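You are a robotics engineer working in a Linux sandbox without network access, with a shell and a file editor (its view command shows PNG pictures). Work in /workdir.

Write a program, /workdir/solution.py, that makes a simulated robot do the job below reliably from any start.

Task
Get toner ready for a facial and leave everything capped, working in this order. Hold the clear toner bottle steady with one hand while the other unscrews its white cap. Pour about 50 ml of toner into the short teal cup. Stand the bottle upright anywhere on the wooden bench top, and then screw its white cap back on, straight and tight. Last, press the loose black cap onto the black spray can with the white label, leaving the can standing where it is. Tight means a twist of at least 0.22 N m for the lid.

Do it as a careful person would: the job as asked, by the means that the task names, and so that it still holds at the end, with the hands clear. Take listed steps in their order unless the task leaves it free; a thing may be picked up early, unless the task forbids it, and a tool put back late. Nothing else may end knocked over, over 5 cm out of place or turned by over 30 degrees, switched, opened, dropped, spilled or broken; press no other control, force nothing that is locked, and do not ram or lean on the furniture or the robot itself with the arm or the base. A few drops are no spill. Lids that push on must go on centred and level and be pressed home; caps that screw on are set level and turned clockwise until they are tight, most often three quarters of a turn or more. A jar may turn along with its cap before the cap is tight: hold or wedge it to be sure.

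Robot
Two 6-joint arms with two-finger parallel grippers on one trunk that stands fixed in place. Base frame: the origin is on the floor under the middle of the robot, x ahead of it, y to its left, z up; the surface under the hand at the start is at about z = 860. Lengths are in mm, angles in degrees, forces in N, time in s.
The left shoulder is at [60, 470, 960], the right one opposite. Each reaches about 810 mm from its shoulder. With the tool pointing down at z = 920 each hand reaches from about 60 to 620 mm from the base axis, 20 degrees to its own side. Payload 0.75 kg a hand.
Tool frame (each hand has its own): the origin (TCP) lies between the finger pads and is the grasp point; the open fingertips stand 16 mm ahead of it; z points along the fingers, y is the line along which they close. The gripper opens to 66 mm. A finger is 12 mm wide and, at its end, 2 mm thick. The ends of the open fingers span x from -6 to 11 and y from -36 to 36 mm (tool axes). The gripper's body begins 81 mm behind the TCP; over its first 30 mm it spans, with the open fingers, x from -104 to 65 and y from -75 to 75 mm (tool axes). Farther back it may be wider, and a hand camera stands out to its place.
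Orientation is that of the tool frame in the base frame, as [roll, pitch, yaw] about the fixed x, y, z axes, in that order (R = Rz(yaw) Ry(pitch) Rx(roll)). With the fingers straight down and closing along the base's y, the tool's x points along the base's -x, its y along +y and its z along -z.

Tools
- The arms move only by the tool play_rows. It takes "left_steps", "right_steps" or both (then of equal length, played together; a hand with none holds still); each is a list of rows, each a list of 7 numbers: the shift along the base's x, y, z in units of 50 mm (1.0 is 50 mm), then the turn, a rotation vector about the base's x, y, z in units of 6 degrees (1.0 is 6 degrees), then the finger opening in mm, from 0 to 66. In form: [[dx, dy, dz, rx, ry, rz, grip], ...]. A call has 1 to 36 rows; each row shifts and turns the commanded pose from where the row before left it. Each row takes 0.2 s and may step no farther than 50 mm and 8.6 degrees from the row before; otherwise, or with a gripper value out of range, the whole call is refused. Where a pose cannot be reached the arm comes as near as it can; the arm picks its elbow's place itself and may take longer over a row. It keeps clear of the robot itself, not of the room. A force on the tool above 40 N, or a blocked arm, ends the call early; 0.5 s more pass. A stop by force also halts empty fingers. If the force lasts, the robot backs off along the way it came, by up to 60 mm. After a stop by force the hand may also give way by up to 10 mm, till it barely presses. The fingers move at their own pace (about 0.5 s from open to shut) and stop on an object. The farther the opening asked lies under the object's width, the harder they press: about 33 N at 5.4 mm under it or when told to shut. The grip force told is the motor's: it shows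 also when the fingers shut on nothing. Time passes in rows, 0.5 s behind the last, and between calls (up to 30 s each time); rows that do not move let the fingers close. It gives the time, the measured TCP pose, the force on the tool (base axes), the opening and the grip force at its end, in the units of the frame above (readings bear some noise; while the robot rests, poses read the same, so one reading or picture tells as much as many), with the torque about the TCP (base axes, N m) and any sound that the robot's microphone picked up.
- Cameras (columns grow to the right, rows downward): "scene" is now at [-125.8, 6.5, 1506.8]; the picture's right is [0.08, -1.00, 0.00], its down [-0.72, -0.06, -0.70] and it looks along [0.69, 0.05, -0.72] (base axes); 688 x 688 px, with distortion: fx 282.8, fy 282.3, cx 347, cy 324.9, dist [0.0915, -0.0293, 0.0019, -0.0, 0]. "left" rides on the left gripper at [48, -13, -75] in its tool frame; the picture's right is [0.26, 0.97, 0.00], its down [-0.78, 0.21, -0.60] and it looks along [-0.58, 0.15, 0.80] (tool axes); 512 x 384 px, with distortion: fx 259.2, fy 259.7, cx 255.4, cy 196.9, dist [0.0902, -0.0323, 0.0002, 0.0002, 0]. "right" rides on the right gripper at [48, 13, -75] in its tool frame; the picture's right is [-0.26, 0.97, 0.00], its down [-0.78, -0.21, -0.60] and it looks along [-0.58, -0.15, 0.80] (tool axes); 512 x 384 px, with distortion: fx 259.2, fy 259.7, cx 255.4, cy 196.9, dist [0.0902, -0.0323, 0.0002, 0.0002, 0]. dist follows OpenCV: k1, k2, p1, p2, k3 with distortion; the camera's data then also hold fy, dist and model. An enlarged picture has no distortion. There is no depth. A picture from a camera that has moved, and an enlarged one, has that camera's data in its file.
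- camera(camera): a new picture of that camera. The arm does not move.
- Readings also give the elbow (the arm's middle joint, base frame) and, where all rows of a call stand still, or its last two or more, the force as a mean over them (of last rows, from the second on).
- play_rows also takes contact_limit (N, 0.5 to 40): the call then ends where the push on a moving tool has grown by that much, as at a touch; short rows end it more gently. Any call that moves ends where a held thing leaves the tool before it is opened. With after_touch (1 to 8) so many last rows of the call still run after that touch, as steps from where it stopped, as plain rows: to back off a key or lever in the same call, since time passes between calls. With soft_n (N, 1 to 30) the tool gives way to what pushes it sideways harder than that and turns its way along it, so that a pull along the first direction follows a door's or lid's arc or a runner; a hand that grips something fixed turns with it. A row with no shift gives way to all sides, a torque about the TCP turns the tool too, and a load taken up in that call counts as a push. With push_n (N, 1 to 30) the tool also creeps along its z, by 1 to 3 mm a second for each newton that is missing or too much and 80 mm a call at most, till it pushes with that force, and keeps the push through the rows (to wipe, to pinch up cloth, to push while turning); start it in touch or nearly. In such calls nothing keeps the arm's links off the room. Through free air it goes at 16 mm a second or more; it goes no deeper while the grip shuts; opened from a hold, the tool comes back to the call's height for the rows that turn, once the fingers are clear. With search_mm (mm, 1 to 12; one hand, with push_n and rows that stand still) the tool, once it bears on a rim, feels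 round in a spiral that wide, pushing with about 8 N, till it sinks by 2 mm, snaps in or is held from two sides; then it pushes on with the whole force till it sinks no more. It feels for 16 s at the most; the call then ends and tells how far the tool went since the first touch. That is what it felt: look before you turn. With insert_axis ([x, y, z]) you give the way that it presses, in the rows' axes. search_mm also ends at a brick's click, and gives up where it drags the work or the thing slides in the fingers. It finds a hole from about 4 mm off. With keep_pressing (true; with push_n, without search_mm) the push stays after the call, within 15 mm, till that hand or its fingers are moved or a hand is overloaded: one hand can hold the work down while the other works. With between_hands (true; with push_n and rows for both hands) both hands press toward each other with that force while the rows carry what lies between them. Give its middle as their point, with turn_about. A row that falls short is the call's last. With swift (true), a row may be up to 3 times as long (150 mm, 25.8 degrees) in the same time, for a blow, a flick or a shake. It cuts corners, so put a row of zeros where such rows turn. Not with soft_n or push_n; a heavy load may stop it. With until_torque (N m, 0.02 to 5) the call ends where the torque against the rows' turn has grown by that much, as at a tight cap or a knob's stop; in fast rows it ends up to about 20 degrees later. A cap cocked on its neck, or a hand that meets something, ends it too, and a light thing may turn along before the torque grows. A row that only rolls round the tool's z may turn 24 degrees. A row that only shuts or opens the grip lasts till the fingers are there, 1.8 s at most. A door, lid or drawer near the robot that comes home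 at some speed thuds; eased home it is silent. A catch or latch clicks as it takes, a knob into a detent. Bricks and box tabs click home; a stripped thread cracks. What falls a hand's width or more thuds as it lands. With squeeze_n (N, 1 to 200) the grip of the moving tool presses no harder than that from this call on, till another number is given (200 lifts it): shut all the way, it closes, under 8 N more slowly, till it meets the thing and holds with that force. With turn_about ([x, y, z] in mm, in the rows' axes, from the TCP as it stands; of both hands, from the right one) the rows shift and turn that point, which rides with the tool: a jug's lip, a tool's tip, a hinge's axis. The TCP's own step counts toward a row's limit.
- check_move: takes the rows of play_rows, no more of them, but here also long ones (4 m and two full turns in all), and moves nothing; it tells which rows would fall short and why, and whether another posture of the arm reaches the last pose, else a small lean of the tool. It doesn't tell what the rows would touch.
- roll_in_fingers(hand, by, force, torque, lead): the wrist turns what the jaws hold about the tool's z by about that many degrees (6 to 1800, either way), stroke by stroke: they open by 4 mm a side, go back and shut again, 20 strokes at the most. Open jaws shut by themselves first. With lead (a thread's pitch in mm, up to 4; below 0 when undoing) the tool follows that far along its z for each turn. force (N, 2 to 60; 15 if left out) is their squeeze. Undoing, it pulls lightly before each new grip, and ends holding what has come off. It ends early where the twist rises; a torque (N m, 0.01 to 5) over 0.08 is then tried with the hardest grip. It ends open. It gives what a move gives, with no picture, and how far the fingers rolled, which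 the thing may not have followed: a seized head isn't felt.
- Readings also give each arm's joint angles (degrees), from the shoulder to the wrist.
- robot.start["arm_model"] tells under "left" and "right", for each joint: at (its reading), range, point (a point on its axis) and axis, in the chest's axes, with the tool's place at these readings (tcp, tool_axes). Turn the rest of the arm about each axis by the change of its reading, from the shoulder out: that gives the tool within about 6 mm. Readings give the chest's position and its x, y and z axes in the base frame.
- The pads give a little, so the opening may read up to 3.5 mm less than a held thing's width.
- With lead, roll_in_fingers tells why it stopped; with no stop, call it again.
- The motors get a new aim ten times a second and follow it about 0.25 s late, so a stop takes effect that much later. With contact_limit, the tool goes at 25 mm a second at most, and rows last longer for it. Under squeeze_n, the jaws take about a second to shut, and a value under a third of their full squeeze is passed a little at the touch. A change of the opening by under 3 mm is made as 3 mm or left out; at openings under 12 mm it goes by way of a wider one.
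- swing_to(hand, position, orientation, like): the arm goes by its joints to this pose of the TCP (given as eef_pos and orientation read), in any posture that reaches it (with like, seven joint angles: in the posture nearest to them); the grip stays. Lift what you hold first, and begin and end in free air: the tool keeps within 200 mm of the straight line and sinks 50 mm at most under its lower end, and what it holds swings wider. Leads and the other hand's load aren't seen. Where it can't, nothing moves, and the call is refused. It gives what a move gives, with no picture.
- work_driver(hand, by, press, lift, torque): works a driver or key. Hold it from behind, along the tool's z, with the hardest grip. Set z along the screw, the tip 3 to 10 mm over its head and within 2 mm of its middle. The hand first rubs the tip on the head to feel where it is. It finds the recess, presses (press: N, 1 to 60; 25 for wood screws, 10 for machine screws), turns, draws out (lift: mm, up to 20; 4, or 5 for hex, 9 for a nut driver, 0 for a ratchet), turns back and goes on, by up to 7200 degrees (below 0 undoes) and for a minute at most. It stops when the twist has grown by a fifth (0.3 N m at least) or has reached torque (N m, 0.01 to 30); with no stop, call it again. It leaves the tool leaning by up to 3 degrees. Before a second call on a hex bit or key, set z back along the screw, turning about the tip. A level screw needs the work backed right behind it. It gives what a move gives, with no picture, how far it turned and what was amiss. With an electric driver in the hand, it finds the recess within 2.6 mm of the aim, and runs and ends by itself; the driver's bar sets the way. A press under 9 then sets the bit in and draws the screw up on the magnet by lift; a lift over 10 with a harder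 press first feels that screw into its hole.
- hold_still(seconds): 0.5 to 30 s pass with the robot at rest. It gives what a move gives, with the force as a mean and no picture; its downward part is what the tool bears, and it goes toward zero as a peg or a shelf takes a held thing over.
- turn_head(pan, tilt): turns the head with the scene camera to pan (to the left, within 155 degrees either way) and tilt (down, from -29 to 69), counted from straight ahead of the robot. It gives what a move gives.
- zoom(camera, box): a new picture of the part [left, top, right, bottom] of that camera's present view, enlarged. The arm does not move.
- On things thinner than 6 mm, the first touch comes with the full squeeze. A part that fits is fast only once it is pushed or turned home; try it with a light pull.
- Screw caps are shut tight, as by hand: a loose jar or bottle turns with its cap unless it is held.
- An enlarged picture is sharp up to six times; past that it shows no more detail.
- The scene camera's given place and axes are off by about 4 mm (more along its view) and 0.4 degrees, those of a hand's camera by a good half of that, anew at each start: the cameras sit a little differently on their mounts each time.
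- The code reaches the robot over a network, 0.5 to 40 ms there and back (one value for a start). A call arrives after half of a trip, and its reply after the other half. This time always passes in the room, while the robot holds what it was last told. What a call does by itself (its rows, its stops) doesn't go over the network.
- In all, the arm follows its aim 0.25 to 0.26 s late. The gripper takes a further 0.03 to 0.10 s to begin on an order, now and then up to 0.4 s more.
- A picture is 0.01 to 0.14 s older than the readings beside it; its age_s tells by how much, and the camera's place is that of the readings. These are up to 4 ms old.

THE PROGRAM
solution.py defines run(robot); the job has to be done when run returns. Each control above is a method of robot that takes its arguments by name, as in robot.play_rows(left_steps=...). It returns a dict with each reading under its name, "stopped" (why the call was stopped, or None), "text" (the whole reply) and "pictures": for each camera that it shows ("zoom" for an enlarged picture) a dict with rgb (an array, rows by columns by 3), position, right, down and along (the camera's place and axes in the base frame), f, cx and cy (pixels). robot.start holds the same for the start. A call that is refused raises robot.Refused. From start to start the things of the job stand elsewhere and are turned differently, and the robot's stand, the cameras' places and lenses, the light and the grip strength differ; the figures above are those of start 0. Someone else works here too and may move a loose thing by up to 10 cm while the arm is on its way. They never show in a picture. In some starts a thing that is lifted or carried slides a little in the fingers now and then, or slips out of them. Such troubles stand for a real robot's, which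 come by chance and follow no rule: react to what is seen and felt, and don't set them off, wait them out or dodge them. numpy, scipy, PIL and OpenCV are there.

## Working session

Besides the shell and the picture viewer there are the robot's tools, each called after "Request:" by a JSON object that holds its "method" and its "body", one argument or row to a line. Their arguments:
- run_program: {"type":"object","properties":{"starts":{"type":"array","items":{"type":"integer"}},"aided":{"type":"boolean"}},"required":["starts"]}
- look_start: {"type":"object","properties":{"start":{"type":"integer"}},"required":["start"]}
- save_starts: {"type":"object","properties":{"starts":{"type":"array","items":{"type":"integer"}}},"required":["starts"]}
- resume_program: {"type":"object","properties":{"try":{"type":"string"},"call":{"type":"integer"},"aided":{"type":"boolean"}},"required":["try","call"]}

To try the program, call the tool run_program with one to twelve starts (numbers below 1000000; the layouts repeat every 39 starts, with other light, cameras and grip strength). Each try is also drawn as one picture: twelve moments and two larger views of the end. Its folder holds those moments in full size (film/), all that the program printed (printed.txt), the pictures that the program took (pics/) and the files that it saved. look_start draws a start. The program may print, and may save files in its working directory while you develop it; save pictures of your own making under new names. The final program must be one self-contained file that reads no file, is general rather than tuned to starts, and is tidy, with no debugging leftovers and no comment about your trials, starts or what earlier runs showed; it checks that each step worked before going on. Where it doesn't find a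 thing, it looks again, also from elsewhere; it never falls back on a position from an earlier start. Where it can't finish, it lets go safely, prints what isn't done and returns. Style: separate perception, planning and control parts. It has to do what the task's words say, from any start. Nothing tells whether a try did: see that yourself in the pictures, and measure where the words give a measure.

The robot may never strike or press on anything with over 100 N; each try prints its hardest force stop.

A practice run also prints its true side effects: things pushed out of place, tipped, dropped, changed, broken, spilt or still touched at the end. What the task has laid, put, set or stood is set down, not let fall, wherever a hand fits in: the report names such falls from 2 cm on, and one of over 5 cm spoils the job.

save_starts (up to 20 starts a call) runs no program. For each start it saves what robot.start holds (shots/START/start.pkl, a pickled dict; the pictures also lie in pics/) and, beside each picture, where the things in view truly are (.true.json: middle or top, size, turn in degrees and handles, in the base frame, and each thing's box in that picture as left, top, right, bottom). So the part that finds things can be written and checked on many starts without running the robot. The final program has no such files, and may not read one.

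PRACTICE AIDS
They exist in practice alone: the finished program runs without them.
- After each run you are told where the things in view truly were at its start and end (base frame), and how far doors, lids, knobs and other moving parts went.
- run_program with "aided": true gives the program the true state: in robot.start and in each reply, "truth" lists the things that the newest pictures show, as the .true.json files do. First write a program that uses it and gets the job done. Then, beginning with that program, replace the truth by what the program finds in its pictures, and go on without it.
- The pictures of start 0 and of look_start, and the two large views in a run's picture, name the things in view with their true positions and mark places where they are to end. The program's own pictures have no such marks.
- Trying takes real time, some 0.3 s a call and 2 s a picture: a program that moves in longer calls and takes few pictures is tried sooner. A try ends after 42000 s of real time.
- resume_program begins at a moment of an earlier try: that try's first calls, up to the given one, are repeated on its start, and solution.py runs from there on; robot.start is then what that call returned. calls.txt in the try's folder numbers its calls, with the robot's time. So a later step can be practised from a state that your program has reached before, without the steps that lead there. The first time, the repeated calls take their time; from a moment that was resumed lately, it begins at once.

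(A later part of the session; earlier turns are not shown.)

```bash
cd /workdir/dev; cat src/h_job.py
```

```text
# ======================================================================================
# The job
# ======================================================================================

class Job(Hands):
    """The steps of the job. Each can be begun again with everything standing on the bench."""

    WANTED_ML = 50.0
    STROKE, LEAD = 150.0, 0.012  # degrees that a stroke turns the cap, and mm that it rises for each
    LEAST_TURN = 190.0  # degrees that a straight cap turns at the least before it is tight
    TIGHT, WRIST_FRICTION = 0.28, 0.06  # N m

    def __init__(self, robot):
        super().__init__(robot)
        self.bottle, self.poured = BOTTLE, 0.0

    # ---- the bottle and its cap

    def steady_bottle(self):
        """Has the left hand hold the bottle as it stands where the right hand can work on it."""
        shape, planner = self.bottle, self.planner
        if self.steadies("left"):
            return
        for _ in range(3):
            if not self.world.loads["left"]:
                self.refresh(shape)
                if planner.steadying(shape):
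                    self.take(shape, lambda: planner.steadying(shape))
                    self.rig.relax("left")
                    self.rig.lean("left", 5)
                    return
                self.lift(self.take(shape, lambda: planner.take("left", shape, (10, 20, 30, 40))))
            self.set_down("left", planner.work_spot)
        raise Trouble("the bottle does not stay within the right hand's reach")

    def sight(self, shape, seat):
        """The pose of a part at this height on the steadied bottle, or None if it isn't there."""
        return self.eyes.look_at_part(shape, standing(self.world.held_pose("left").p, seat), (BOTTLE, OPEN_BOTTLE))

    def reach_for_lid(self, wound):
        """Brings the right fingers around the cap on the steadied bottle, the wrist wound up by so much."""
        lid = self.sight(LID, LID_SEAT)
        neck = (lid or self.world.held_pose("left")).p
        way = self.approach(lambda: plan_of(self.planner.turning(neck, self.world.body("left"), wound)))
        self.rig.grip("right", GRASPS[LID].opening)
        self.rig.move("right", way.tool, mm=6, within=0.8)
        return way.tool

    def wind_back(self, tool):
        """Lets go of the cap and turns the wrist back to `tool` for another stroke."""
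        rig, joints = self.rig, self.rig.joints("right")
        rig.grip("right", 40)
        rig.roll("right", joints[5] - rig.arms["right"].solve(tool, joints, margin=0.0)[5], rate=22)
        rig.settle("right", tool, 0.8)

    def lid_comes_off(self):
        rig = self.rig
        tools = {hand: rig.pose(hand) for hand in HANDS}
        rig.move("right", tools["right"].shifted(20 * UP), mm=3)
        rises = {hand: rig.pose(hand).p[2] - tools[hand].p[2] for hand in HANDS}
        if rises["left"] < 4 and rises["right"] > 15 and self.grips("right", LID):
            return True
        rig.move("right", tools["right"], mm=3)
        return False

    def unscrew(self):
        rig, world = self.rig, self.world
        tool = self.reach_for_lid(self.STROKE / 2)
        for stroke in range(8):
            if stroke:
                self.wind_back(tool.shifted(min(stroke, 2) * self.STROKE * self.LEAD * UP))
            self.close("right", LID)
            rig.roll("right", self.STROKE, rise=self.STROKE * self.LEAD)
            if stroke >= 2 and self.lid_comes_off():
                self.bottle = OPEN_BOTTLE
                world.loads = {"left": Load(OPEN_BOTTLE, world.loads["left"].grip), "right": nominal_load(LID, 90)}
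                return self.lift("right", 20)
        raise Trouble("the white cap does not come off")

    def uncap(self):
        if self.bottle is BOTTLE:
            self.steady_bottle()
            self.unscrew()
            self.set_down("right", lambda: self.planner.put_aside("right"))
            self.stand_back("right")

    # ---- the pour

    def aim_pour(self):
        """Brings the bottle beside the cup and the right camera where it looks in; gives the plan of the pour."""
        for _ in range(3):
            plan = self.approach(self.planner.pour, CUP)
            lookout = self.planner.watch(plan)
            if lookout is None:
                raise Trouble("the right camera cannot look into the cup")
            self.travel("right", lookout)
            if not self.refresh(CUP):
                self.watched_cup = plan.cup
                return plan
            self.stand_back("right")
        raise Trouble("the cup keeps moving")

    def tip(self, plan, start, end, rate):
        tilts = np.linspace(start, end, 1 + int(np.ceil(abs(end - start) / rate)))[1:]
        self.rig.follow("left", [plan.tool(tilt) for tilt in tilts])

    def measure(self, plan):
        """Millilitres in the cup; 0 if the level doesn't show."""
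        seen = self.eyes.volume("right", self.watched_cup)
        if seen is None or np.linalg.norm((seen[1].p - plan.cup.p)[:2]) > 12:
            raise Trouble("the cup is no longer under the bottle")
        volume, self.watched_cup = seen
        return volume

    def run_toner(self, plan, tilt):
        """Tips the bottle on from `tilt` for a slow stream, and upright as the cup gets its measure; gives the last tilt."""
        history = []
        try:
            while tilt < Pour.TILTS[-1]:
                volume = self.measure(plan)
                if volume > 0:
                    history.append((self.rig.reading["t"], volume))
                elif history and history[-1][1] > 20:
                    break
                flow = np.polyfit(*np.transpose(history[-3:]), 1)[0] if len(history) > 1 else 3.0 * (volume > self.poured + 2)
                missing = self.WANTED_ML - volume
                if missing < 0.5 + 1.1 * flow:
                    break
                step = np.clip(0.35 * (np.clip(missing / 4, 1.2, 3.0) - flow), -1.0, 1.0)
                self.rig.follow("left", [plan.tool(tilt + step)])
                tilt += step
            return tilt
        finally:
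            if self.grips("left", OPEN_BOTTLE):
                self.tip(plan, tilt, 50, 6)
                self.tip(plan, 50, 0, 4)

    def pour(self):
        if self.poured > self.WANTED_ML - 4:
            return
        if self.world.loads["left"] is None:
            self.take(OPEN_BOTTLE, lambda: self.planner.take("left", OPEN_BOTTLE, (10, 20)))
        self.lift("left")
        plan, tilt = self.aim_pour(), 58
        for _ in range(6):
            volume = self.measure(plan) or self.measure(plan)
            if volume < self.poured - 8:
                raise Trouble("the toner's level is lost from view")
            self.poured = volume
            if volume > self.WANTED_ML - 4:
                return self.stand_back("right")
            for start, end in ((0, 35), (35, tilt)):
                self.check_hold("left", ("scene", "right"))
                plan.fit_to(self.world.loads["left"])
                self.tip(plan, start, end, 3)
            tilt = self.run_toner(plan, tilt) - 5
        raise Trouble("not enough toner comes out of the bottle")

    # ---- closing the bottle

    def lid_over(self, neck, height, azimuth):
        return holding(self.world.loads["right"], neck.p, height, azimuth)

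    def lower_lid(self, neck, azimuth):
        """Lowers the held cap from just above the neck; tells whether it has slid down over it."""
        rig = self.rig
        for aim, enough in ((MOUTH - 6, MOUTH - 3), (LID_SEAT + 1, LID_SEAT + 7)):
            rig.move("right", self.lid_over(neck, aim, azimuth), mm=2)
            for _ in range(2):
                if self.lid_height() > enough:
                    rig.lean("right", 1.5)
            if self.lid_height() > enough:
                return False
        return True

    def lid_height(self):
        return self.world.held_pose("right").p[2] - BENCH_Z

    def seat_lid(self):
        """Sets the held cap over the neck, by eye, and a little to one side if it lands on the rim."""
        rig, world = self.rig, self.world
        neck = self.sight(COLLAR, COLLAR_SEAT) or world.held_pose("left")
        azimuth = self.approach(lambda: self.planner.lid_azimuth(neck.p)).tool.azimuth
        self.check_hold("right", ("scene", "right"))
        for aside in 1.8 * np.array([(0, 0, 0), (0, 0, 0), (1, 0, 0), (-1, 0, 0), (0, 1, 0), (0, -1, 0)]):
            rig.move("right", self.lid_over(neck, MOUTH + 6, azimuth), mm=5, within=0.8)
            neck = self.sight(COLLAR, COLLAR_SEAT) or neck
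            self.eyes.check_grip("right", spread=(2, 2, 0.5, 1, 1))
            rig.move("right", self.lid_over(neck.shifted(aside), MOUTH + 3, azimuth), mm=3, within=0.5)
            if self.lower_lid(neck.shifted(aside), azimuth):
                return
        raise Trouble("the white cap does not go onto the neck")

    def tighten(self, tool):
        """Turns the cap clockwise until it resists enough or the bottle turns along; gives the angle that took."""
        rig, twists, turned = self.rig, [], 0.0
        for _ in range(6):
            self.close("right", LID)
            end, step = turned + self.STROKE, 6.0
            while turned < end:
                rig.roll("right", -step, rise=-step * self.LEAD, rate=5)
                turned += step
                twists.append(rig.twist("right") - self.WRIST_FRICTION)
                if min(twists[-2:]) > self.TIGHT and len(twists) > 1 or np.sum(np.array(twists[-12:]) > 0.8 * self.TIGHT) > 9:
                    return turned
                step = 12.0 if twists[-1] < 0.05 else 3.0
            self.wind_back(tool)
        raise Trouble("the white cap does not get tight")

    def start_lid(self):
        """Sets the cap on the neck and gives it a first stroke; gives the tool pose for the next one."""
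        rig, world = self.rig, self.world
        self.lift(self.take(LID, lambda: self.planner.take("right", LID, (90,))))
        self.seat_lid()
        grip = world.loads["right"].grip
        self.bottle, world.loads = BOTTLE, {"left": Load(BOTTLE, world.loads["left"].grip), "right": None}
        rig.roll("right", -self.STROKE, rise=-self.STROKE * self.LEAD, rate=8, about=grip)
        tool = lid_tool(rig.arms["right"], (rig.pose("right") @ grip).p, -self.STROKE / 2)
        self.wind_back(tool)
        return tool

    def recap(self):
        """Screws the cap on. One that may sit askew, or that binds after too short a turn, is first taken off again."""
        self.uncap()
        self.steady_bottle()
        if self.tighten(self.start_lid()) < self.LEAST_TURN - self.STROKE:
            raise Trouble("the white cap sits askew")
        self.rig.relax("right")

    # ---- the can

    def place_cap(self):
        """Sets the black cap loosely on the can, by way of a handier spot if no hand can do it in one go."""
        rig, world, planner = self.rig, self.world, self.planner
        self.refresh(CAN)
        self.refresh(CAP)
        if planner.take_cap() is None:
            hand = self.take(CAP, lambda: planner.take_cap(for_can=False))
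            self.lift(hand)
            self.set_down(hand, lambda: planner.put_aside(hand, near=on_bench([380, world.places[CAN].p[1]])))
            self.let_go()
        hand = self.take(CAP, planner.take_cap)
        self.lift(hand)
        azimuth = self.approach(lambda: planner.cap_over_can(hand), CAN).tool.azimuth
        self.check_hold(hand, ("scene", hand))
        can, rig.sounds = world.places[CAN], ""
        rig.move(hand, holding(world.loads[hand], can.p, CAP_HOVER, azimuth), mm=6, within=1.0)
        rig.move(hand, holding(world.loads[hand], can.p, CAP_REST, azimuth), mm=4)
        if world.held_pose(hand).p[2] > BENCH_Z + CAP_REST + 9:
            self.lift(hand, CAP_HOVER - CAP_REST)
            raise Trouble("the black cap does not slide onto the can")
        world.places[CAPPED_CAN] = world.places.pop(CAN)
        self.release(hand, GRASPS[CAP].opening)
        self.let_go()

    def cap_sits_on_can(self):
        places = self.world.places
        found = self.note(CAPPED_CAN, places[CAPPED_CAN]) or self.find(CAPPED_CAN)
        return found and self.eyes.look_at_part(SEATED_CAP, places[CAPPED_CAN].shifted(CAP_REST * UP), (CAPPED_CAN,), (2, 2, 1, 1, 1))

    def press_cap(self):
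        """Presses on the cap with shut fingertips till it snaps home."""
        rig = self.rig
        way = self.approach(self.planner.pressing, CAPPED_CAN)
        hand = way.hand
        rig.grip(hand, SHUT)
        rig.move(hand, way.tool.shifted(8 * UP), mm=6, within=1.0)
        try:
            rig.move(hand, way.tool, mm=2)
            for _ in range(24):
                if "snap" in rig.sounds or np.linalg.norm(rig.force(hand)) > 37:
                    break
                rig.lean(hand, 2.5)
            rig.relax(hand)
        finally:
            rig.move(hand, rig.pose(hand).shifted(LIFT * UP), mm=6)
        self.let_go()

    def cap_can(self):
        places = self.world.places
        self.let_go()
        if CAPPED_CAN not in places:
            self.place_cap()
        if "snap" not in self.rig.sounds:
            if not self.cap_sits_on_can():
                places[CAN] = places.pop(CAPPED_CAN)
                raise Trouble("the black cap has not stayed on the can")
            self.press_cap()
        if "snap" not in self.rig.sounds:
            raise Trouble("the black cap has not snapped home")
        self.refresh(CAPPED_CAN)

    # ---- all of it

    def attempt(self, step, tries=4):
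        """Does a step, and after a mishap clears the hands and begins it again; tells whether it got done."""
        for count in range(tries):
            try:
                if count:
                    self.let_go()
                step()
                return True
            except Exception as trouble:
                print(f"{step.__name__}: {trouble}")
        return False

    def do(self):
        steps = [(self.survey, "finding the things"), (self.uncap, "unscrewing the white cap"), (self.pour, "pouring the toner"),
                 (self.recap, "screwing the white cap back on"), (self.cap_can, "pressing the black cap onto the can")]
        for index, (step, _) in enumerate(steps):
            if not self.attempt(step):
                self.attempt(self.let_go, tries=2)
                print("Not done: " + "; ".join(name for _, name in steps[index:]) + ".")
                return
        print(f"Done: about {self.poured:.0f} ml of toner are in the cup, and bottle and can are capped.")


def run(robot):
    Job(robot).do()
```

```bash
cd /workdir/dev; cat src/f_rig.py src/g_hands.py
```

```text
# ======================================================================================
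# Control: motions and pictures in true coordinates
# ======================================================================================

ROW_UNITS = np.repeat([50.0, 6.0], 3)
ROWS_PER_CALL = 36


def pose_read(reading, hand):
    axes = Rotation.from_euler("xyz", reading[hand + "_orientation"], degrees=True).as_matrix()
    return Pose(np.array(reading[hand + "_eef_pos"]), axes)


class Rig:
    """The robot with its calibration applied."""

    def __init__(self, robot):
        self.robot, self.reading = robot, robot.start
        self.arms = {hand: Arm(robot.start, hand) for hand in HANDS}
        self.calibration = Calibration(self.arms)
        self.opening = dict.fromkeys(HANDS, OPEN)
        self.command = {hand: self.read_pose(hand) for hand in HANDS}
        self.pictures = robot.start["pictures"]
        self.mounts = {hand: self.read_pose(hand).inverse() @ View(self.pictures[hand]).given for hand in HANDS}
        self.sounds = ""

    # ---- readings

    def joints(self, hand):
        return np.array(self.reading[hand + "_joint angles"])[Arm.JOINTS]

    def fine_joints(self, hand):
        return self.arms[hand].unread(self.read_pose(hand), self.joints(hand))

    def read_pose(self, hand):
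        return pose_read(self.reading, hand)

    def pose(self, hand):
        return self.arms[hand].correction(self.joints(hand)) @ self.read_pose(hand)

    def width(self, hand):
        return self.reading[hand + "_grip_width"]

    def force(self, hand):
        return np.array(self.reading[hand + "_contact_force"])

    def twist(self, hand):
        """The torque that resists a clockwise turn of the hand."""
        return -np.dot(self.reading[hand + "_torque"], self.read_pose(hand).axis)

    # ---- motions

    def call(self, control, **arguments):
        reply = getattr(self.robot, control)(**arguments)
        self.sounds += "".join(line for line in reply["text"].splitlines() if line.startswith("heard"))
        if "left_eef_pos" in reply:
            self.reading = reply
        return reply

    def wait(self, seconds):
        self.call("hold_still", seconds=seconds)

    def play(self, hand, poses):
        """Commands poses, as the robot reads them, a row each."""
        for first in range(0, len(poses), ROWS_PER_CALL):
            way = [self.command[hand], *poses[first:first + ROWS_PER_CALL]]
            rows = [[*(a.step_to(b) / ROW_UNITS).tolist(), self.opening[hand]] for a, b in zip(way, way[1:])]
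            reply = self.call("play_rows", **{hand + "_steps": rows})
            if reply["stopped"] or "out of reach" in reply["text"]:
                self.command[hand] = self.read_pose(hand)
                raise Stopped(f"the {hand} arm stopped: {reply['stopped'] or 'out of reach'}")
            self.command[hand] = way[-1]

    def lead(self, hand):
        """The joints, and by how much their commands lead them."""
        q = self.fine_joints(hand)
        return q, self.arms[hand].unread(self.command[hand], q) - q

    def play_joints(self, hand, path, nudge=False):
        """Plays a path of joint readings, each command leading its joint by the drag that it will meet."""
        arm, poses = self.arms[hand], [self.command[hand]]
        start, lead = self.lead(hand)
        for before, q in zip([start, *path], path):
            low, high = arm.drag(q)
            if nudge:
                lead = np.clip(lead + 0.7 * (q - before), low - 0.6, high + 0.6)
            else:
                lead = np.clip(lead + 6 * (q - before), low, high)
            poses += poses[-1].line_to(arm.read_pose(q + lead), 45, 8)
        self.play(hand, poses[1:])

    def swing(self, hand, q):
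        pose = self.arms[hand].read_pose(q)
        reply = self.call("swing_to", hand=hand, position=pose.p.tolist(), like=np.insert(q, 2, 0.0).tolist(),
                          orientation=Rotation.from_matrix(pose.R).as_euler("xyz", degrees=True).tolist())
        self.command[hand] = self.read_pose(hand) if reply["stopped"] else pose
        if reply["stopped"]:
            raise Stopped(f"the {hand} arm stopped: {reply['stopped']}")

    def glide(self, hand, way, pace):
        """Goes through free air by these joint readings, at up to `pace` degrees a row."""
        start, goal = self.joints(hand), way[-1]
        if start[4] * goal[4] < 0:
            try:
                return self.swing(hand, goal)
            except self.robot.Refused:  # rows get past the straight wrist only while it is not rolled
                way = [start * [1, 1, 1, 0, 1, 0], goal * [1, 1, 1, 0, 1, 0], goal]
        self.play_joints(hand, [q for a, b in zip([start, *way], way) for q in joint_line(a, b, pace)])
        if np.abs(self.joints(hand) - goal).max() > 1.5:  # the robot's aim is not the one kept here: set it anew
            self.swing(hand, goal)

    def follow(self, hand, poses):
        path = self.arms[hand].trace(poses, self.joints(hand), margin=0.0)
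        if path is None:
            raise Trouble(f"the {hand} arm cannot follow its path")
        self.play_joints(hand, path)

    def move(self, hand, goal, mm=12.0, within=None):
        """Straight move at up to `mm` a row; with `within` the rest error is then worked off."""
        self.follow(hand, self.pose(hand).line_to(goal, mm))
        if within:
            self.settle(hand, goal, within)

    def settle(self, hand, goal, within):
        """Nudges the hand till it is `within` mm of the goal sideways, and about twice that in height."""
        for _ in range(8):
            path = self.arms[hand].trace([goal], self.joints(hand), jump=8, margin=0.0)
            if path is None or np.linalg.norm(self.pose(hand).step_to(goal) * [1, 1, 0.4, 0.5, 0.5, 0.5]) < within:
                return
            self.play_joints(hand, path, nudge=True)

    def roll(self, hand, angle, rise=0.0, rate=12.0, about=Pose(np.zeros(3), about_y(180))):
        """Turns the hand anticlockwise about the z axis of `about` (tool's frame), rising along it."""
        count = int(np.ceil(abs(angle) / rate))
        self.play(hand, [self.command[hand] @ about @ Pose(rise * k * UP, about_z(angle * k)) @ about.inverse()
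                         for k in np.arange(1, count + 1) / count])

    def lean(self, hand, newtons):
        """Presses down harder by so much."""
        arm, (q, lead) = self.arms[hand], self.lead(hand)
        self.play(hand, self.command[hand].line_to(arm.read_pose(q + lead + arm.give(q, -newtons * UP)), 3, 1))

    def relax(self, hand):
        """Takes the pressure off: commands the hand to stay where it is."""
        arm, (q, lead) = self.arms[hand], self.lead(hand)
        self.play(hand, self.command[hand].line_to(arm.read_pose(q + np.mean(arm.drag(q), 0)), 5, 1))

    def grip(self, hand, opening):
        if opening != self.opening[hand]:
            self.opening[hand] = float(opening)
            self.play(hand, [self.command[hand]] * 3)

    # ---- pictures

    def _view(self, camera, picture):
        if camera == "scene":
            return self.calibration.scene_view(picture)
        return self.calibration.hand_view(camera, self.joints(camera), picture)

    def picture(self, camera):
        return self._view(camera, self.call("camera", camera=camera)["pictures"][camera])

    def lens(self, camera):
        """What the camera would see now, without taking a picture."""
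        view = self._view(camera, self.pictures[camera])
        if camera == "scene":
            return view
        return view.at(self.arms[camera].camera_pose(self.joints(camera), self.read_pose(camera) @ self.mounts[camera]))

    def zoom(self, camera, point, radius):
        """An enlarged picture of a ball in space."""
        lens = self.lens(camera)
        pixels = lens.project(point + radius * np.r_[lens.pose.R.T[:2], -lens.pose.R.T[:2]])
        half = lens.size / 2 * np.clip(np.max(np.ptp(pixels, axis=0) / lens.size), 1 / 6, 1)
        middle = np.clip((pixels.min(0) + pixels.max(0)) / 2, half, lens.size - half)
        box = np.clip(np.r_[middle - half, middle + half], 0, np.r_[lens.size, lens.size])
        return self._view(camera, self.call("zoom", camera=camera, box=box.tolist())["pictures"]["zoom"])


# ======================================================================================
# Control: finding, taking and setting down
# ======================================================================================

class Hands:
    """Handles the things on the bench, and keeps the world in step with what it does."""

    PARKED = np.array([-28.0, -29, 100, 0, 109, -28])
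    # Outlooks of the left hand, mirrored for the right one: x, y, z, turn from straight out, pitch and roll.
    OUTLOOKS = [(200, 590, 1150, -28, 90, 0), (400, 480, 1130, 0, 80, 0), (330, 330, 1090, 0, 90, -60),
                (300, 60, 1090, 0, 90, 0), (420, 160, 1090, 0, 80, 90), (330, 40, 1090, 0, 80, -90),
                (400, 60, 1130, 20, 25, 100), (330, 180, 1130, -25, 20, -120), (440, 300, 1110, -20, 45, 120)]

    def __init__(self, robot):
        self.rig = Rig(robot)
        self.world = World(self.rig)
        self.eyes, self.planner = Eyes(self.rig, self.world), Planner(self.rig, self.world)
        self.out_of_sight = set()

    # ---- looking about

    def outlooks(self, hand):
        arm = self.rig.arms[hand]
        for x, y, z, aside, pitch, roll in self.OUTLOOKS:
            point = np.array([x, y * arm.side, z])
            axes = tool_axes(self.planner.radial(hand, point) + aside * arm.side, pitch, roll * arm.side)
            q = arm.solve(Pose(point, axes), np.array([45, 0, 100, 0, 60 if pitch > 40 else -30, roll]))
            if q is not None:
                yield q

    def survey(self):
        """Calibrates arms and cameras against the bench, and finds the things of the job and the clutter."""
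        rig, calibration, shots = self.rig, self.rig.calibration, []
        for hand in HANDS:
            rig.swing(hand, self.PARKED)
        tiles = self.eyes.tiles()
        calibration.grain_map = GrainMap(tiles)
        for hand in HANDS:
            for q in self.outlooks(hand):
                try:
                    rig.swing(hand, q)
                except rig.robot.Refused:
                    continue
                rig.wait(0.5)
                shots.append((hand, rig.joints(hand), rig.picture(hand).picture))
                calibration.add(*shots[-1])
            rig.swing(hand, self.PARKED)
            if calibration.count(hand) < 3:
                raise Trouble(f"the {hand} camera could not be matched to the bench")
        tiles = [calibration.scene_view(tile.picture) for tile in tiles]
        self.world.clutter = Clutter(tiles + [calibration.hand_view(*shot) for shot in shots])
        for shape in (BOTTLE, CUP, CAN, CAP):
            self.note(shape, self.eyes.search(shape, tiles, Eyes.TILES))
        self.world.clutter.settle(self.world.places)

    def note(self, shape, guess):
        """Takes a close look at a likely place of a thing; tells whether it is there."""
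        pose = guess and self.eyes.look(shape, guess)
        if pose:
            self.world.places[shape] = pose
            self.out_of_sight.discard(shape)
        return bool(pose)

    def find(self, shape):
        """Looks for a thing near its last place, then all over with the arms out of the way."""
        last = self.world.places.get(shape)
        if last and self.note(shape, self.eyes.search_around(shape, last.p)):
            return True
        for hand in HANDS:
            self.stand_back(hand)
        return self.note(shape, last) or self.note(shape, self.eyes.search(shape, self.eyes.tiles(), Eyes.TILES))

    def find_by_hand(self, shape):
        for hand in HANDS:
            if not self.world.loads[hand]:
                for q in self.outlooks(hand):
                    self.travel(hand, q, lowest=200)
                    view = self.rig.picture(hand)
                    centre = meet_level(view.pose.p, view.pose.axis, BENCH_Z)
                    if view.pose.axis[2] < -0.5 and self.note(shape, self.eyes.search(shape, [view], [centre], 200)):
                        self.stand_back(hand)
                        return True
                self.stand_back(hand)
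        return False

    def refresh(self, target=None):
        """Checks that things are where they were, the target closely, and finds those that aren't.

        Tells whether any has moved. If none has, the arms end where they began.
        """
        places, lasts = self.world.places, dict(self.world.places)
        joints = {hand: self.rig.joints(hand) for hand in HANDS}
        for shape in self.eyes.doubtful(self.out_of_sight | {target}):
            if not (self.note(shape, lasts[shape]) or self.find(shape)):
                self.out_of_sight.add(shape)
        if target and not (self.note(target, lasts.get(target)) or self.find(target) or self.find_by_hand(target)):
            raise Trouble(f"the {target.name} is not to be found")
        if target and target not in lasts:
            self.world.clutter.settle({target: places[target]})
            return True
        if any(last.gap_to(places[shape])[0] > (5 if shape is target else 8) for shape, last in lasts.items()):
            return True
        for hand in HANDS:
            self.travel(hand, joints[hand])
        return False

    # ---- moving

    def travel(self, hand, goal, lowest=40):
        if np.abs(goal - self.rig.joints(hand)).max() < 1.5:
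            return
        for start, *way in self.planner.route(hand, goal, lowest):
            if np.abs(way[-1] - start).max() > 0.3:
                self.rig.glide(hand, way, 3.5 if self.world.loads[hand] or min(start[2], way[-1][2]) < 60 else 6.0)

    def stand_back(self, hand):
        """Takes an arm out of the scene camera's way, unless it is steadying something."""
        if not self.world.loads[hand]:
            self.travel(hand, self.PARKED, lowest=200)
        elif not self.steadies(hand):
            self.travel(hand, self.planner.swung_out(hand))

    def steadies(self, hand):
        return bool(self.world.loads[hand]) and self.world.held_pose(hand).p[2] < BENCH_Z + 6

    def approach(self, plan, target=None):
        """Takes a hand to the beginning of a plan, and plans anew if things have moved meanwhile."""
        hidden = target in self.world.places and not self.eyes.shows(target)
        self.refresh(None if hidden else target)
        for _ in range(5):
            way = plan()
            if way is None:
                raise Trouble(f"there is no room to get at {'the ' + target.name if target else 'a free spot'}")
            self.travel(way.hand, way.joints)
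            if not self.refresh(target):
                return way
        raise Trouble("things keep moving")

    # ---- taking and setting down

    def close(self, hand, shape):
        self.rig.grip(hand, SHUT)
        if not self.grips(hand, shape):
            raise Trouble(f"the {hand} hand has missed the {shape.name}")

    def grips(self, hand, shape):
        return abs(self.rig.width(hand) - GRASPS[shape].width) < 3.5

    def take(self, shape, plan):
        """Closes a hand on a standing thing; gives that hand."""
        rig, grasp = self.rig, GRASPS[shape]
        way = self.approach(plan, shape)
        hand, place = way.hand, self.world.places[shape]
        rig.grip(hand, grasp.opening)
        rig.move(hand, Pose(place.apply([0, 0, grasp.height]), way.tool.R), mm=10, within=1.0)
        self.close(hand, shape)
        tool = rig.pose(hand)
        grip = tool.inverse() @ Pose(self.world.places.pop(shape).p, about_z(tool.azimuth) @ place.R)
        self.world.loads[hand] = Load(shape, Pose(grip.p * [1, 0, 1], grip.R))
        return hand

    def lift(self, hand, height=LIFT):
        self.rig.move(hand, self.rig.pose(hand).shifted(height * UP), mm=8)
        self.check_hold(hand)

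    def check_hold(self, hand, cameras=("scene",)):
        shape = self.world.loads[hand].shape
        if not self.grips(hand, shape):
            raise Trouble(f"the {shape.name} has left the {hand} hand")
        return self.eyes.check_grip(hand, cameras)

    def set_down(self, hand, plan):
        """Stands the held thing on the bench and draws the hand back."""
        way = self.approach(plan)
        spot = (way.tool @ self.world.loads[hand].grip).p
        self.check_hold(hand)
        self.rig.move(hand, holding(self.world.loads[hand], spot, -1.5, way.tool.azimuth), mm=4)
        shape = self.world.loads[hand].shape
        self.leave(hand)
        self.refresh(shape)

    def release(self, hand, opening=OPEN):
        """Opens the hand and draws it back along its fingers."""
        self.world.loads[hand] = None
        self.rig.grip(hand, opening)
        tool, joints = self.rig.pose(hand), self.rig.joints(hand)
        for distance in (80, 60, 45, 25) if tool.axis[2] > -0.95 else (45, 25):
            path = self.rig.arms[hand].trace(tool.line_to(backed(tool, distance)), joints, jump=20)
            if path and path[-1][2] > LEAST_ELBOW - 3:
                return self.rig.move(hand, backed(tool, distance))

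    def leave(self, hand):
        """Leaves the held thing where it is, under the hand."""
        shape = self.world.loads[hand].shape
        self.world.places[shape] = standing(self.world.held_pose(hand).p)
        self.release(hand, GRASPS[shape].opening)

    def let_go(self):
        """Sets down whatever is held, and takes both hands clear."""
        for hand in ("right", "left"):
            load = self.world.loads[hand]
            if load and self.grips(hand, load.shape) and not self.steadies(hand):
                self.set_down(hand, lambda: self.planner.put_aside(hand))
            elif load:
                self.leave(hand)
            elif self.planner.clearance([self.world.body(hand)], others=[self.world.body(OTHER[hand])]) < 12:
                self.release(hand, max(self.rig.opening[hand], min(self.rig.width(hand) + 18, OPEN)))
            self.stand_back(hand)
            self.rig.grip(hand, OPEN)
```

```bash
cd /workdir/dev; cat src/e_plan.py
```

```text
# ======================================================================================
# Planning: grasps, spots, ways and the pour, by reach and clearance
# ======================================================================================

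# How a thing is taken: TCP height, run-in along the fingers, opening before, and opening read when held.
Grasp = namedtuple("Grasp", "height run_in opening width")
GRASPS = {BOTTLE: Grasp(66, 80, OPEN, 47.5), OPEN_BOTTLE: Grasp(66, 80, OPEN, 47.5),
          LID: Grasp(20.5, 38, 46, 28.2), CAP: Grasp(34, 70, 58, 41.9)}
HOLD_PITCH = 10        # low enough for the other hand to turn above the bottle
LIFT = 30              # things are lifted straight by this much before they are carried
CAP_HOVER, CAP_REST = 134.0, 91.5
FINGERTIP = np.array([6.0, 0.0, 16.0])  # where the shut fingers touch what lies under them
LEAST_CLEARANCE, AMPLE_CLEARANCE = 6.0, 30.0
LEAST_ELBOW = 39       # in a straighter arm the joints' friction reads as a force near the robot's limit

# A hand, the joints at which its straight approach begins, and the tool pose at which that ends.
Approach = namedtuple("Approach", "hand joints tool")


def grasp_pose(shape, place, azimuth, pitch):
    return Pose(place.apply([0, 0, GRASPS[shape].height]), tool_axes(azimuth, pitch))


def backed(tool, distance):
    return tool.shifted(-distance * tool.axis)


def nominal_load(shape, pitch):
    return Load(shape, grasp_pose(shape, standing((0, 0)), 0, pitch).inverse() @ standing((0, 0)))


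def holding(load, xy, height, azimuth):
    """The tool pose, pointing along `azimuth`, at which a held thing is upright at this place."""
    hand = load.grip.inverse()
    return standing(xy, height, azimuth - hand.azimuth) @ hand


def lid_tool(arm, xy, wound):
    """The tool pose around the cap on a standing bottle, with the wrist wound up by so much for a stroke."""
    return Pose(on_bench(xy, LID_SEAT + GRASPS[LID].height), tool_axes(heading(xy[:2] - arm.shoulder[:2]) - wound, 90))


def strain(q):
    """How awkward a posture is: wrist nearly straight, arm nearly stretched, or a joint near its end."""
    stretch = max(0, 60 - q[2]) + 4 * max(0, 46 - q[2])
    return 0.5 * (max(0, 28 - abs(q[4])) + stretch + max(0, abs(q[3]) - 115) + max(0, abs(q[5]) - 145))


def plan_of(verdict):
    return verdict and verdict[2]


def best_verdict(options, judge):
    """The best among options (cost, arguments...). `judge` gives a verdict (clearance, further cost, plan) or None."""
    best, best_worth = None, -np.inf
    for cost, *arguments in sorted(options, key=lambda option: option[0]):
        if AMPLE_CLEARANCE - cost <= best_worth:
            break
        verdict = judge(*arguments)
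        if verdict and verdict[0] >= LEAST_CLEARANCE:
            worth = min(verdict[0], AMPLE_CLEARANCE) - cost - verdict[1]
            if worth > best_worth:
                best, best_worth = (verdict[0], cost + verdict[1], verdict[2]), worth
    return best


def best_of(options, judge):
    return plan_of(best_verdict(options, judge))


class Pour:
    """The bottle tips about the level line along `azimuth`, to one `side`, while its lip comes over the cup."""

    TILTS = (0, 18, 35, 50, 65, 80, 95, 110)
    SHORT = (86, 52, 8, 8, 8, 8, 8, 8)  # how far the lip is short of the cup's middle at each tilt
    hand = "left"

    def __init__(self, load, cup, azimuth, side, extra):
        self.cup, self.azimuth, self.side, self.extra = cup, azimuth, side, extra
        self.path = None
        self.fit_to(load)

    @property
    def joints(self):
        return self.path[0]

    def fit_to(self, load):
        """Sets the lip's height at each tilt so that hand and bottle, held like this, clear cup and bench."""
        self.load, self.heights = load, []
        skin = np.r_[Body.SKIN, Body.tips(GRASPS[BOTTLE].width, load)]
        for tilt in self.TILTS:
            lowest = self.tool(tilt, 92).apply(skin)
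            rise = max(0, BENCH_Z + (22 if tilt == 0 else 16) - lowest[:, 2].min())
            while rise < 120 and CUP.distance(lowest + rise * UP - self.cup.p).min() < 12:
                rise += 4
            self.heights.append(92 + rise + self.extra)

    def tool(self, tilt, height=None):
        height = np.interp(tilt, self.TILTS, self.heights) if height is None else height
        along = about_z(self.azimuth)[:, 0]
        forward = self.side * np.cross(along, UP)
        lip = self.cup.p - np.interp(tilt, self.TILTS, self.SHORT) * forward + height * UP
        upright = holding(self.load, lip - 11 * forward, height - MOUTH, self.azimuth)
        return upright.turned(turn(self.side * tilt * along), lip)


class Planner:
    def __init__(self, rig, world):
        self.rig, self.world, self.arms = rig, world, rig.arms

    # ---- checks

    def radial(self, hand, point):
        return heading(point[:2] - self.arms[hand].shoulder[:2])

    def reach(self, hand, point):
        return np.linalg.norm(point[:2] - self.arms[hand].shoulder[:2])

    def clearance(self, bodies, ignored=(), others=(), aloft=False):
        """The least gap between an arm in these states and the bench, things, clutter and other arms."""
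        middles, radii = (np.concatenate(part) for part in zip(*[body.balls() for body in bodies]))
        ends = np.concatenate([body.tool.apply(Body.tips(body.width, body.load)) for body in bodies])
        floor = (middles[:, 2] - radii).min() + 8 if not aloft else min((middles[:, 2] - radii).min(), ends[:, 2].min()) + 5
        points, radii = np.r_[middles, ends], np.r_[radii, np.zeros(len(ends))]
        gaps = [self.world.distance(points, ignored), self.world.clutter.distance(points) + 6]
        gaps += [other.distance(points) for other in others]
        return min(floor - BENCH_Z, (np.min(gaps, 0) - radii).min())

    def path(self, hand, poses, bend=0):
        """Joints along straight moves through these poses, with the wrist well bent (to one side, if given)."""
        arm, paths = self.arms[hand], []
        line = [pose for a, b in zip(poses, poses[1:]) for pose in a.line_to(b, 30, 10)]
        for first in arm.postures(poses[0]):
            rest = arm.trace(line, first, jump=25) if first[4] * bend >= 0 else None
            if rest is not None and all(abs(q[4]) > 11 and q[2] > LEAST_ELBOW and np.abs(q).max() < 168 for q in [first, *rest]):
                paths.append([first, *rest])
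        return min(paths, key=lambda path: abs(path[0][3]) + abs(path[0][5]), default=None)

    def assess(self, hand, poses, width, load=None, bend=0, ignored=(), others=()):
        """Clearance, strain and joints of straight moves through these poses; None if they can't be made."""
        path = self.path(hand, poses, bend)
        if path is None:
            return None
        bodies = [Body(self.arms[hand], q, width, load) for q in path]
        return self.clearance(bodies, ignored, others), max(map(strain, path)), path

    def bend(self, hand):
        return np.sign(self.rig.joints(hand)[4])

    # ---- ways through free air

    def raised(self, hand, q, level):
        """Joints in the same posture with the TCP at least `level` above the bench."""
        arm = self.arms[hand]
        pose = arm.true_pose(q)
        rise = BENCH_Z + level - pose.p[2]
        if rise <= 0:
            return q
        higher = arm.solve(pose.shifted(rise * UP), q)
        if higher is not None and higher[4] * np.sign(q[4]) > 14 and higher[2] > LEAST_ELBOW + 7 and np.abs(higher - q).max() < 50:
            return higher
        return q - np.degrees(rise / max(self.reach(hand, pose.p), 300)) * np.eye(6)[1]

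    def gap(self, hand, *way):
        """The least clearance of a hand that goes through free air by these joint readings."""
        path = [way[0]] + [q for a, b in zip(way, way[1:]) for q in joint_line(a, b, 3)]
        bodies = [Body(self.arms[hand], q, self.rig.width(hand), self.world.loads[hand]) for q in path]
        if any(body.load and angle_between((body.tool @ body.load.grip).axis, UP) > 40 for body in bodies):
            return -np.inf
        return self.clearance(bodies, (), [self.world.body(OTHER[hand])], aloft=True)

    def carry(self, hand, start, via, goal, wish):
        """The risk and the joints of a way by a point, with the held thing upright and only as high as needed."""
        arm, axis = self.arms[hand], self.world.loads[hand].grip.axis
        first, last = arm.true_pose(start).p, arm.true_pose(goal).p
        corners = np.array([first, [via[0], via[1], (first[2] + last[2]) / 2], last])
        marks = np.r_[0, np.cumsum(np.linalg.norm(np.diff(corners, axis=0), axis=1) + 1e-3)]
        poses, needs, q = [], [], start
        for share in np.linspace(0, 1, 2 + int(marks[-1] / 28 + np.abs(goal - start).max() / 25)):
            point = np.array([np.interp(share * marks[-1], marks, column) for column in corners.T])
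            like = arm.true_pose(start + share * (goal - start))
            axes = about_z(self.radial(hand, point) - self.radial(hand, like.p)) @ like.R
            poses.append(Pose(point, turn_between(axes @ axis, UP) @ axes))
            needs.append(0.0)
            while True:
                q = arm.solve(poses[-1].shifted(needs[-1] * UP), q)
                if q is None or needs[-1] > 200:
                    return None
                lack = wish - self.gap(hand, q)
                if lack <= 0:
                    break
                needs[-1] += lack + 8
        steps = np.abs(np.arange(len(poses)) - np.arange(len(poses))[:, None])
        rises = np.max(np.array(needs) - 22 * np.maximum(steps - 1, 0), axis=1)
        path = arm.trace([pose.shifted(rise * UP) for pose, rise in zip(poses, rises)], start)
        if path is None or np.abs(path[-1] - goal).max() > 40 or any(abs(q[4]) < 8 or q[2] < LEAST_ELBOW for q in path):
            return None
        return np.sum(rises + 15), path

    def crossings(self, hand, start, goal, lowest, wish):
        """Ways across, the lowest first. A held thing goes round other things rather than over them."""
        if self.world.loads[hand]:
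            ends = np.array([self.arms[hand].true_pose(q).p for q in (start, goal)])
            spots = self.spots(50, margin=45, step=60)
            lengths = np.linalg.norm((spots - ends[:, None])[..., :2], axis=-1)
            vias = spots[np.argsort(lengths.sum(0) - 0.5 * lengths.min(0))[:14 * (lengths.sum(0).min() > 250)]]
            ways = [self.carry(hand, start, via, goal, wish + 2) for via in (ends.mean(0), *vias)]
            yield from (way[1] for way in sorted(filter(None, ways), key=lambda way: way[0]))
        for level in range(lowest, 441, 40):
            yield [self.raised(hand, start, level), self.raised(hand, goal, level)]

    def route(self, hand, goal, lowest=40):
        """Three ways, as joint readings, from here to `goal`: up, across and down."""
        start = self.rig.joints(hand)
        for wish in (22, 10):
            first, last = min(wish, self.gap(hand, start)) - 4, min(wish, self.gap(hand, goal)) - 4
            for way in self.crossings(hand, start, goal, lowest, wish):
                if self.gap(hand, *way) > (50 if start[4] * goal[4] < 0 else wish - 2) \
                        and self.gap(hand, start, way[0]) > first and self.gap(hand, way[-1], goal) > last:
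                    return [start, way[0]], way, [way[-1], goal]
        raise Trouble(f"there is no clear way for the {hand} hand")

    def swung_out(self, hand):
        """Joints at which a hand with a load no longer hides what it does now."""
        q = self.rig.joints(hand)
        q[0] = min(q[0], max(q[0] - 30, 5))
        options = [self.raised(hand, q, level) for level in range(100, 301, 40)]
        return next((q for q in options if self.gap(hand, q) > 25), options[-1])

    # ---- taking and setting down

    def taking(self, hand, shape, place, azimuth, pitch, bend=0, others=()):
        tool, grasp = grasp_pose(shape, place, azimuth, pitch), GRASPS[shape]
        verdict = self.assess(hand, [backed(tool, grasp.run_in), tool, tool.shifted(LIFT * UP)], grasp.opening,
                              None, bend, (shape,), others)
        return verdict and (*verdict[:2], Approach(hand, verdict[2][0], tool))

    def setting(self, hand, load, xy, azimuth, bend, others=()):
        tool, grasp = holding(load, xy, 0, azimuth), GRASPS[load.shape]
        down = self.assess(hand, [tool.shifted(LIFT * UP), tool], grasp.opening, load, bend, (load.shape,), others)
        away = down and self.assess(hand, [tool, backed(tool, grasp.run_in)], grasp.opening, None, bend, (load.shape,), others)
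        return away and (min(down[0], away[0]), max(down[1], away[1]), Approach(hand, down[2][0], tool))

    def takings(self, hand, shape, pitch, bend=0, others=()):
        """The verdict on the best way to take a standing thing at this pitch."""
        place, widest = self.world.places[shape], 170 if pitch > 65 else 80
        return best_verdict([(0.1 * abs(aside), self.radial(hand, place.p) + aside) for aside in range(-widest, widest + 1, 10)],
                            lambda azimuth: self.taking(hand, shape, place, azimuth, pitch, bend, others))

    def take(self, hand, shape, pitches):
        """How to take a standing thing; the first of the pitches is preferred."""
        others = [self.world.body(OTHER[hand])]
        return best_of([(0.6 * abs(pitch - pitches[0]), pitch) for pitch in pitches],
                       lambda pitch: self.takings(hand, shape, pitch, 0, others))

    def spots(self, room, margin=85, step=20):
        """Points of the bench top, `margin` or more from its edge, with this much free room around them."""
        x, y = np.meshgrid(np.arange(self.world.clutter.front + margin, 600, step), np.arange(-380, 400, step))
        points = np.c_[x.ravel(), y.ravel(), np.full(x.size, BENCH_Z + 10)]
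        return points[np.minimum(self.world.distance(points), self.world.clutter.distance(points)) > room]

    def put_aside(self, hand, near=None):
        """Where and how to set the held thing down, out of the way and near a point or else near by."""
        load, near = self.world.loads[hand], self.rig.pose(hand).p if near is None else near
        others, bend = [self.world.body(OTHER[hand])], self.bend(hand)
        spots = self.spots(load.shape.radius + 30)
        crowding = np.maximum(0, 110 - np.minimum(self.world.distance(spots), others[0].distance(spots + 50 * UP)))
        return best_of([(0.05 * np.linalg.norm((spot - near)[:2]) + 0.3 * crowd + 0.1 * abs(aside), spot, self.radial(hand, spot) + aside)
                        for spot, crowd in zip(spots, crowding) for aside in (-40, -20, 0, 20, 40)],
                       lambda spot, azimuth: self.setting(hand, load, spot, azimuth, bend, others))

    # ---- the bottle

    def turning(self, xy, holder, wound=75):
        """How the right hand comes down on the bottle's neck, wound up for a stroke, while `holder` has the bottle."""
        tool = lid_tool(self.arms["right"], xy, wound)
        verdict = self.assess("right", [backed(tool, GRASPS[LID].run_in), tool], GRASPS[LID].opening,
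                              ignored=(BOTTLE, OPEN_BOTTLE), others=[holder])
        return verdict and (*verdict[:2], Approach("right", verdict[2][0], tool))

    def steadied(self, shape, xy, azimuth):
        """Judges a hold on a standing bottle that lets the right hand work on its cap, in the scene camera's view."""
        hold = self.taking("left", shape, standing(xy), azimuth, HOLD_PITCH, -1)
        if not hold or hold[0] < LEAST_CLEARANCE:
            return None
        holder = Body(self.arms["left"], self.arms["left"].solve(hold[2].tool, hold[2].joints), GRASPS[BOTTLE].width)
        turning = self.turning(xy, holder)
        seen = visible_share(COLLAR, standing(xy, COLLAR_SEAT), self.rig.lens("scene"), self.world.hider((shape,), [holder]))
        return turning and seen > 0.6 and (min(hold[0], turning[0] + 15), hold[1] + turning[1] + 60 * (1 - seen), hold[2])

    def steadying(self, shape):
        """How to hold the bottle where it stands; None if that is no place to work on it."""
        xy = self.world.places[shape].p
        if not 300 < self.reach("right", xy) < 520 or self.world.distance(xy + 40 * UP, (shape,)) < shape.radius + 20:
            return None
        return best_of([(0.1 * abs(aside), self.radial("left", xy) + aside) for aside in range(-45, 46, 15)],
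                       lambda azimuth: self.steadied(shape, xy, azimuth))

    def work_spot(self):
        """Where and how to stand the held bottle to work on it."""
        load, bend = self.world.loads["left"], self.bend("left")
        spots = self.spots(load.shape.radius + 24, margin=65)
        spots = spots[[330 < self.reach("right", spot) < 512 for spot in spots]]
        crowding = np.maximum(0, 90 - self.world.distance(spots)) + np.maximum(0, self.world.clutter.front + 85 - spots[:, 0])

        def judge(spot, azimuth):
            setting = self.setting("left", load, spot, azimuth, bend)
            hold = setting and setting[0] > LEAST_CLEARANCE and self.steadied(load.shape, spot, azimuth)
            return hold and (min(setting[0], hold[0] - 4), setting[1] + hold[1] + self.hindrance(spot), setting[2])

        return best_of([(0.04 * abs(self.reach("right", spot) - 460) + 0.03 * max(0, self.reach("left", spot) - 650)
                         + 0.2 * crowd + 0.1 * abs(aside), spot, self.radial("left", spot) + aside)
                        for spot, crowd in zip(spots, crowding) for aside in range(-45, 46, 15)], judge)

    def hindrance(self, spot):
        """How much a bottle at this spot would be in the right hand's way to the can and its cap."""
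        cost = 0.0
        for shape in {CAN, CAP} & set(self.world.places):
            place = self.world.places[shape].p
            behind, aside, _ = (place - spot) @ about_z(self.radial("right", place))
            cost += 0.2 * max(0, 100 - abs(aside)) * (0 < behind < 170)
        return cost

    def lid_azimuth(self, xy):
        """How to turn the hand with the white cap over the neck so that the scene camera sees cap and collar."""
        load, scene, holder = self.world.loads["right"], self.rig.lens("scene"), self.world.body("left")

        def judge(azimuth):
            tool = holding(load, xy, MOUTH + 3, azimuth)
            verdict = self.assess("right", [tool.shifted(18 * UP), tool], GRASPS[LID].width, bend=self.bend("right"))
            if verdict is None:
                return None
            hidden = self.world.hider((OPEN_BOTTLE,), [holder, Body(self.arms["right"], verdict[2][-1], GRASPS[LID].width)])
            seen = visible_share(LID, tool @ load.grip, scene, hidden) + visible_share(COLLAR, standing(xy, COLLAR_SEAT), scene, hidden)
            return AMPLE_CLEARANCE, 40 * (2 - seen), Approach("right", verdict[2][0], tool)

        return best_of([(0.05 * abs(wound - 80), self.radial("right", xy) + wound) for wound in range(-60, 141, 10)], judge)

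    # ---- the pour

    def pour(self):
        load, cup, bend = self.world.loads["left"], self.world.places[CUP], self.bend("left")

        def judge(azimuth, side, extra):
            plan = Pour(load, cup, azimuth, side, extra)
            verdict = self.assess("left", [plan.tool(tilt) for tilt in Pour.TILTS], GRASPS[BOTTLE].width, load, bend, (CUP,))
            plan.path = plan_of(verdict)
            return verdict and (*verdict[:2], plan)

        return best_of([(0.08 * abs(aside) + 8 * (side < 0) + 0.5 * extra, self.radial("left", cup.p) + aside, side, extra)
                        for aside in range(-90, 91, 10) for side in (1, -1) for extra in (0, 20, 45)], judge)

    def viewpoint(self, hand, target, elevations, points, others):
        """Joints at which a hand's camera sees these points, from near the first of the elevations."""
        arm, lens = self.arms[hand], self.rig.lens(hand)
        mount = self.rig.pose(hand).inverse() @ lens.pose
        rays = lens.rays([(lens.centre[0], row) for row in (90, 190, 270, 330)]) @ lens.pose.R

        def judge(elevation, distance, azimuth, ray, spin):
            sight = tool_axes(azimuth, elevation, spin)
            camera = Pose(target - distance * sight[:, 2], sight @ turn_between(mount.R @ ray, UP) @ mount.R)
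            q = arm.solve(camera @ mount.inverse(), np.zeros(6), margin=8)
            if q is None or abs(q[4]) < 14 or q[2] < LEAST_ELBOW + 7:
                return None
            body = Body(arm, q, OPEN)
            seen = 1 - self.world.hider((CUP,), [body, *others])(sight_lines(points, camera.p)).any(1).mean()
            return seen > 0.6 and (self.clearance([body], (), others) - 25, strain(q) + 40 * (1 - seen), q)

        return best_of([(1.5 * abs(elevation - elevations[0]) + 0.02 * distance + 0.1 * abs(aside) + 0.02 * abs(spin) + k,
                         elevation, distance, self.radial(hand, target) + aside, ray, spin)
                        for elevation in elevations for distance in range(260, 661, 80) for aside in (-40, -20, 0, 20, 40)
                        for k, ray in enumerate(rays) for spin in (-150, -110, -60, 0, 60, 110, 150)], judge)

    def watch(self, pour):
        """Joints at which the right camera looks into the cup, past the pouring bottle."""
        cup = pour.cup
        others = [Body(self.arms["left"], q, GRASPS[BOTTLE].width, pour.load) for q in pour.path[::3]]
        inside = cup.apply(CUP.wall([CUP.height], np.arange(0, 360, 30)) * [0.8, 0.8, 1])
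        behind = (inside - cup.p) @ about_z(self.radial("right", cup.p))[:, 0]
        return self.viewpoint("right", cup.p + 45 * UP, (52, 49, 46, 43, 40), inside[behind < 8], others)

    # ---- the can

    def cappings(self, hand, load, bend, others=()):
        """The verdict on the best way to set the held black cap on the can."""
        can, grasp = self.world.places[CAN].p, GRASPS[CAP]

        def judge(azimuth):
            tool = holding(load, can, CAP_REST, azimuth)
            down = self.assess(hand, [holding(load, can, CAP_HOVER + 10, azimuth), tool], grasp.opening, load, bend, (CAN, CAP), others)
            away = down and self.assess(hand, [tool, backed(tool, grasp.run_in)], grasp.opening, None, bend, (CAN, CAP), others)
            return away and (min(down[0], away[0]), max(down[1], away[1]), Approach(hand, down[2][0], tool))

        return best_verdict([(0.1 * abs(aside), self.radial(hand, can) + aside) for aside in range(-90, 91, 10)], judge)

    def cap_over_can(self, hand):
        return plan_of(self.cappings(hand, self.world.loads[hand], self.bend(hand), [self.world.body(OTHER[hand])]))

    def take_cap(self, for_can=True):
        """Which hand takes the black cap, and how; `for_can` so that it can also set it on the can."""
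        def judge(hand, pitch, bend):
            capping = self.cappings(hand, nominal_load(CAP, pitch), bend) if for_can else (AMPLE_CLEARANCE, 0)
            taking = capping and self.takings(hand, CAP, pitch, bend)
            return taking and (min(taking[0], capping[0]), (taking[1] + capping[1]) / 2, taking[2])

        return best_of([(0.15 * abs(pitch - 60), hand, pitch, bend)
                        for hand in HANDS for pitch in (90, 75, 67, 60, 52, 45, 38, 32, 28) for bend in (1, -1)], judge)

    def pressing(self):
        """Which hand presses the cap home with its shut fingertips, and how."""
        top = self.world.places[CAPPED_CAN].apply([0, 0, CAPPED_CAN.height])

        def judge(hand, azimuth, pitch):
            axes = tool_axes(azimuth, pitch)
            tool = Pose(top - axes @ FINGERTIP, axes)
            verdict = self.assess(hand, [tool.shifted(LIFT * UP), tool], SHUT, ignored=(CAPPED_CAN,))
            return verdict and (verdict[0], 2 * verdict[1], Approach(hand, verdict[2][0], tool))

        return best_of([(0.2 * (90 - pitch) + 0.3 * abs(aside), hand, self.radial(hand, top) + aside, pitch)
                        for hand in HANDS for pitch in range(25, 91, 5) for aside in (-40, -20, 0, 20, 40)], judge)
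```

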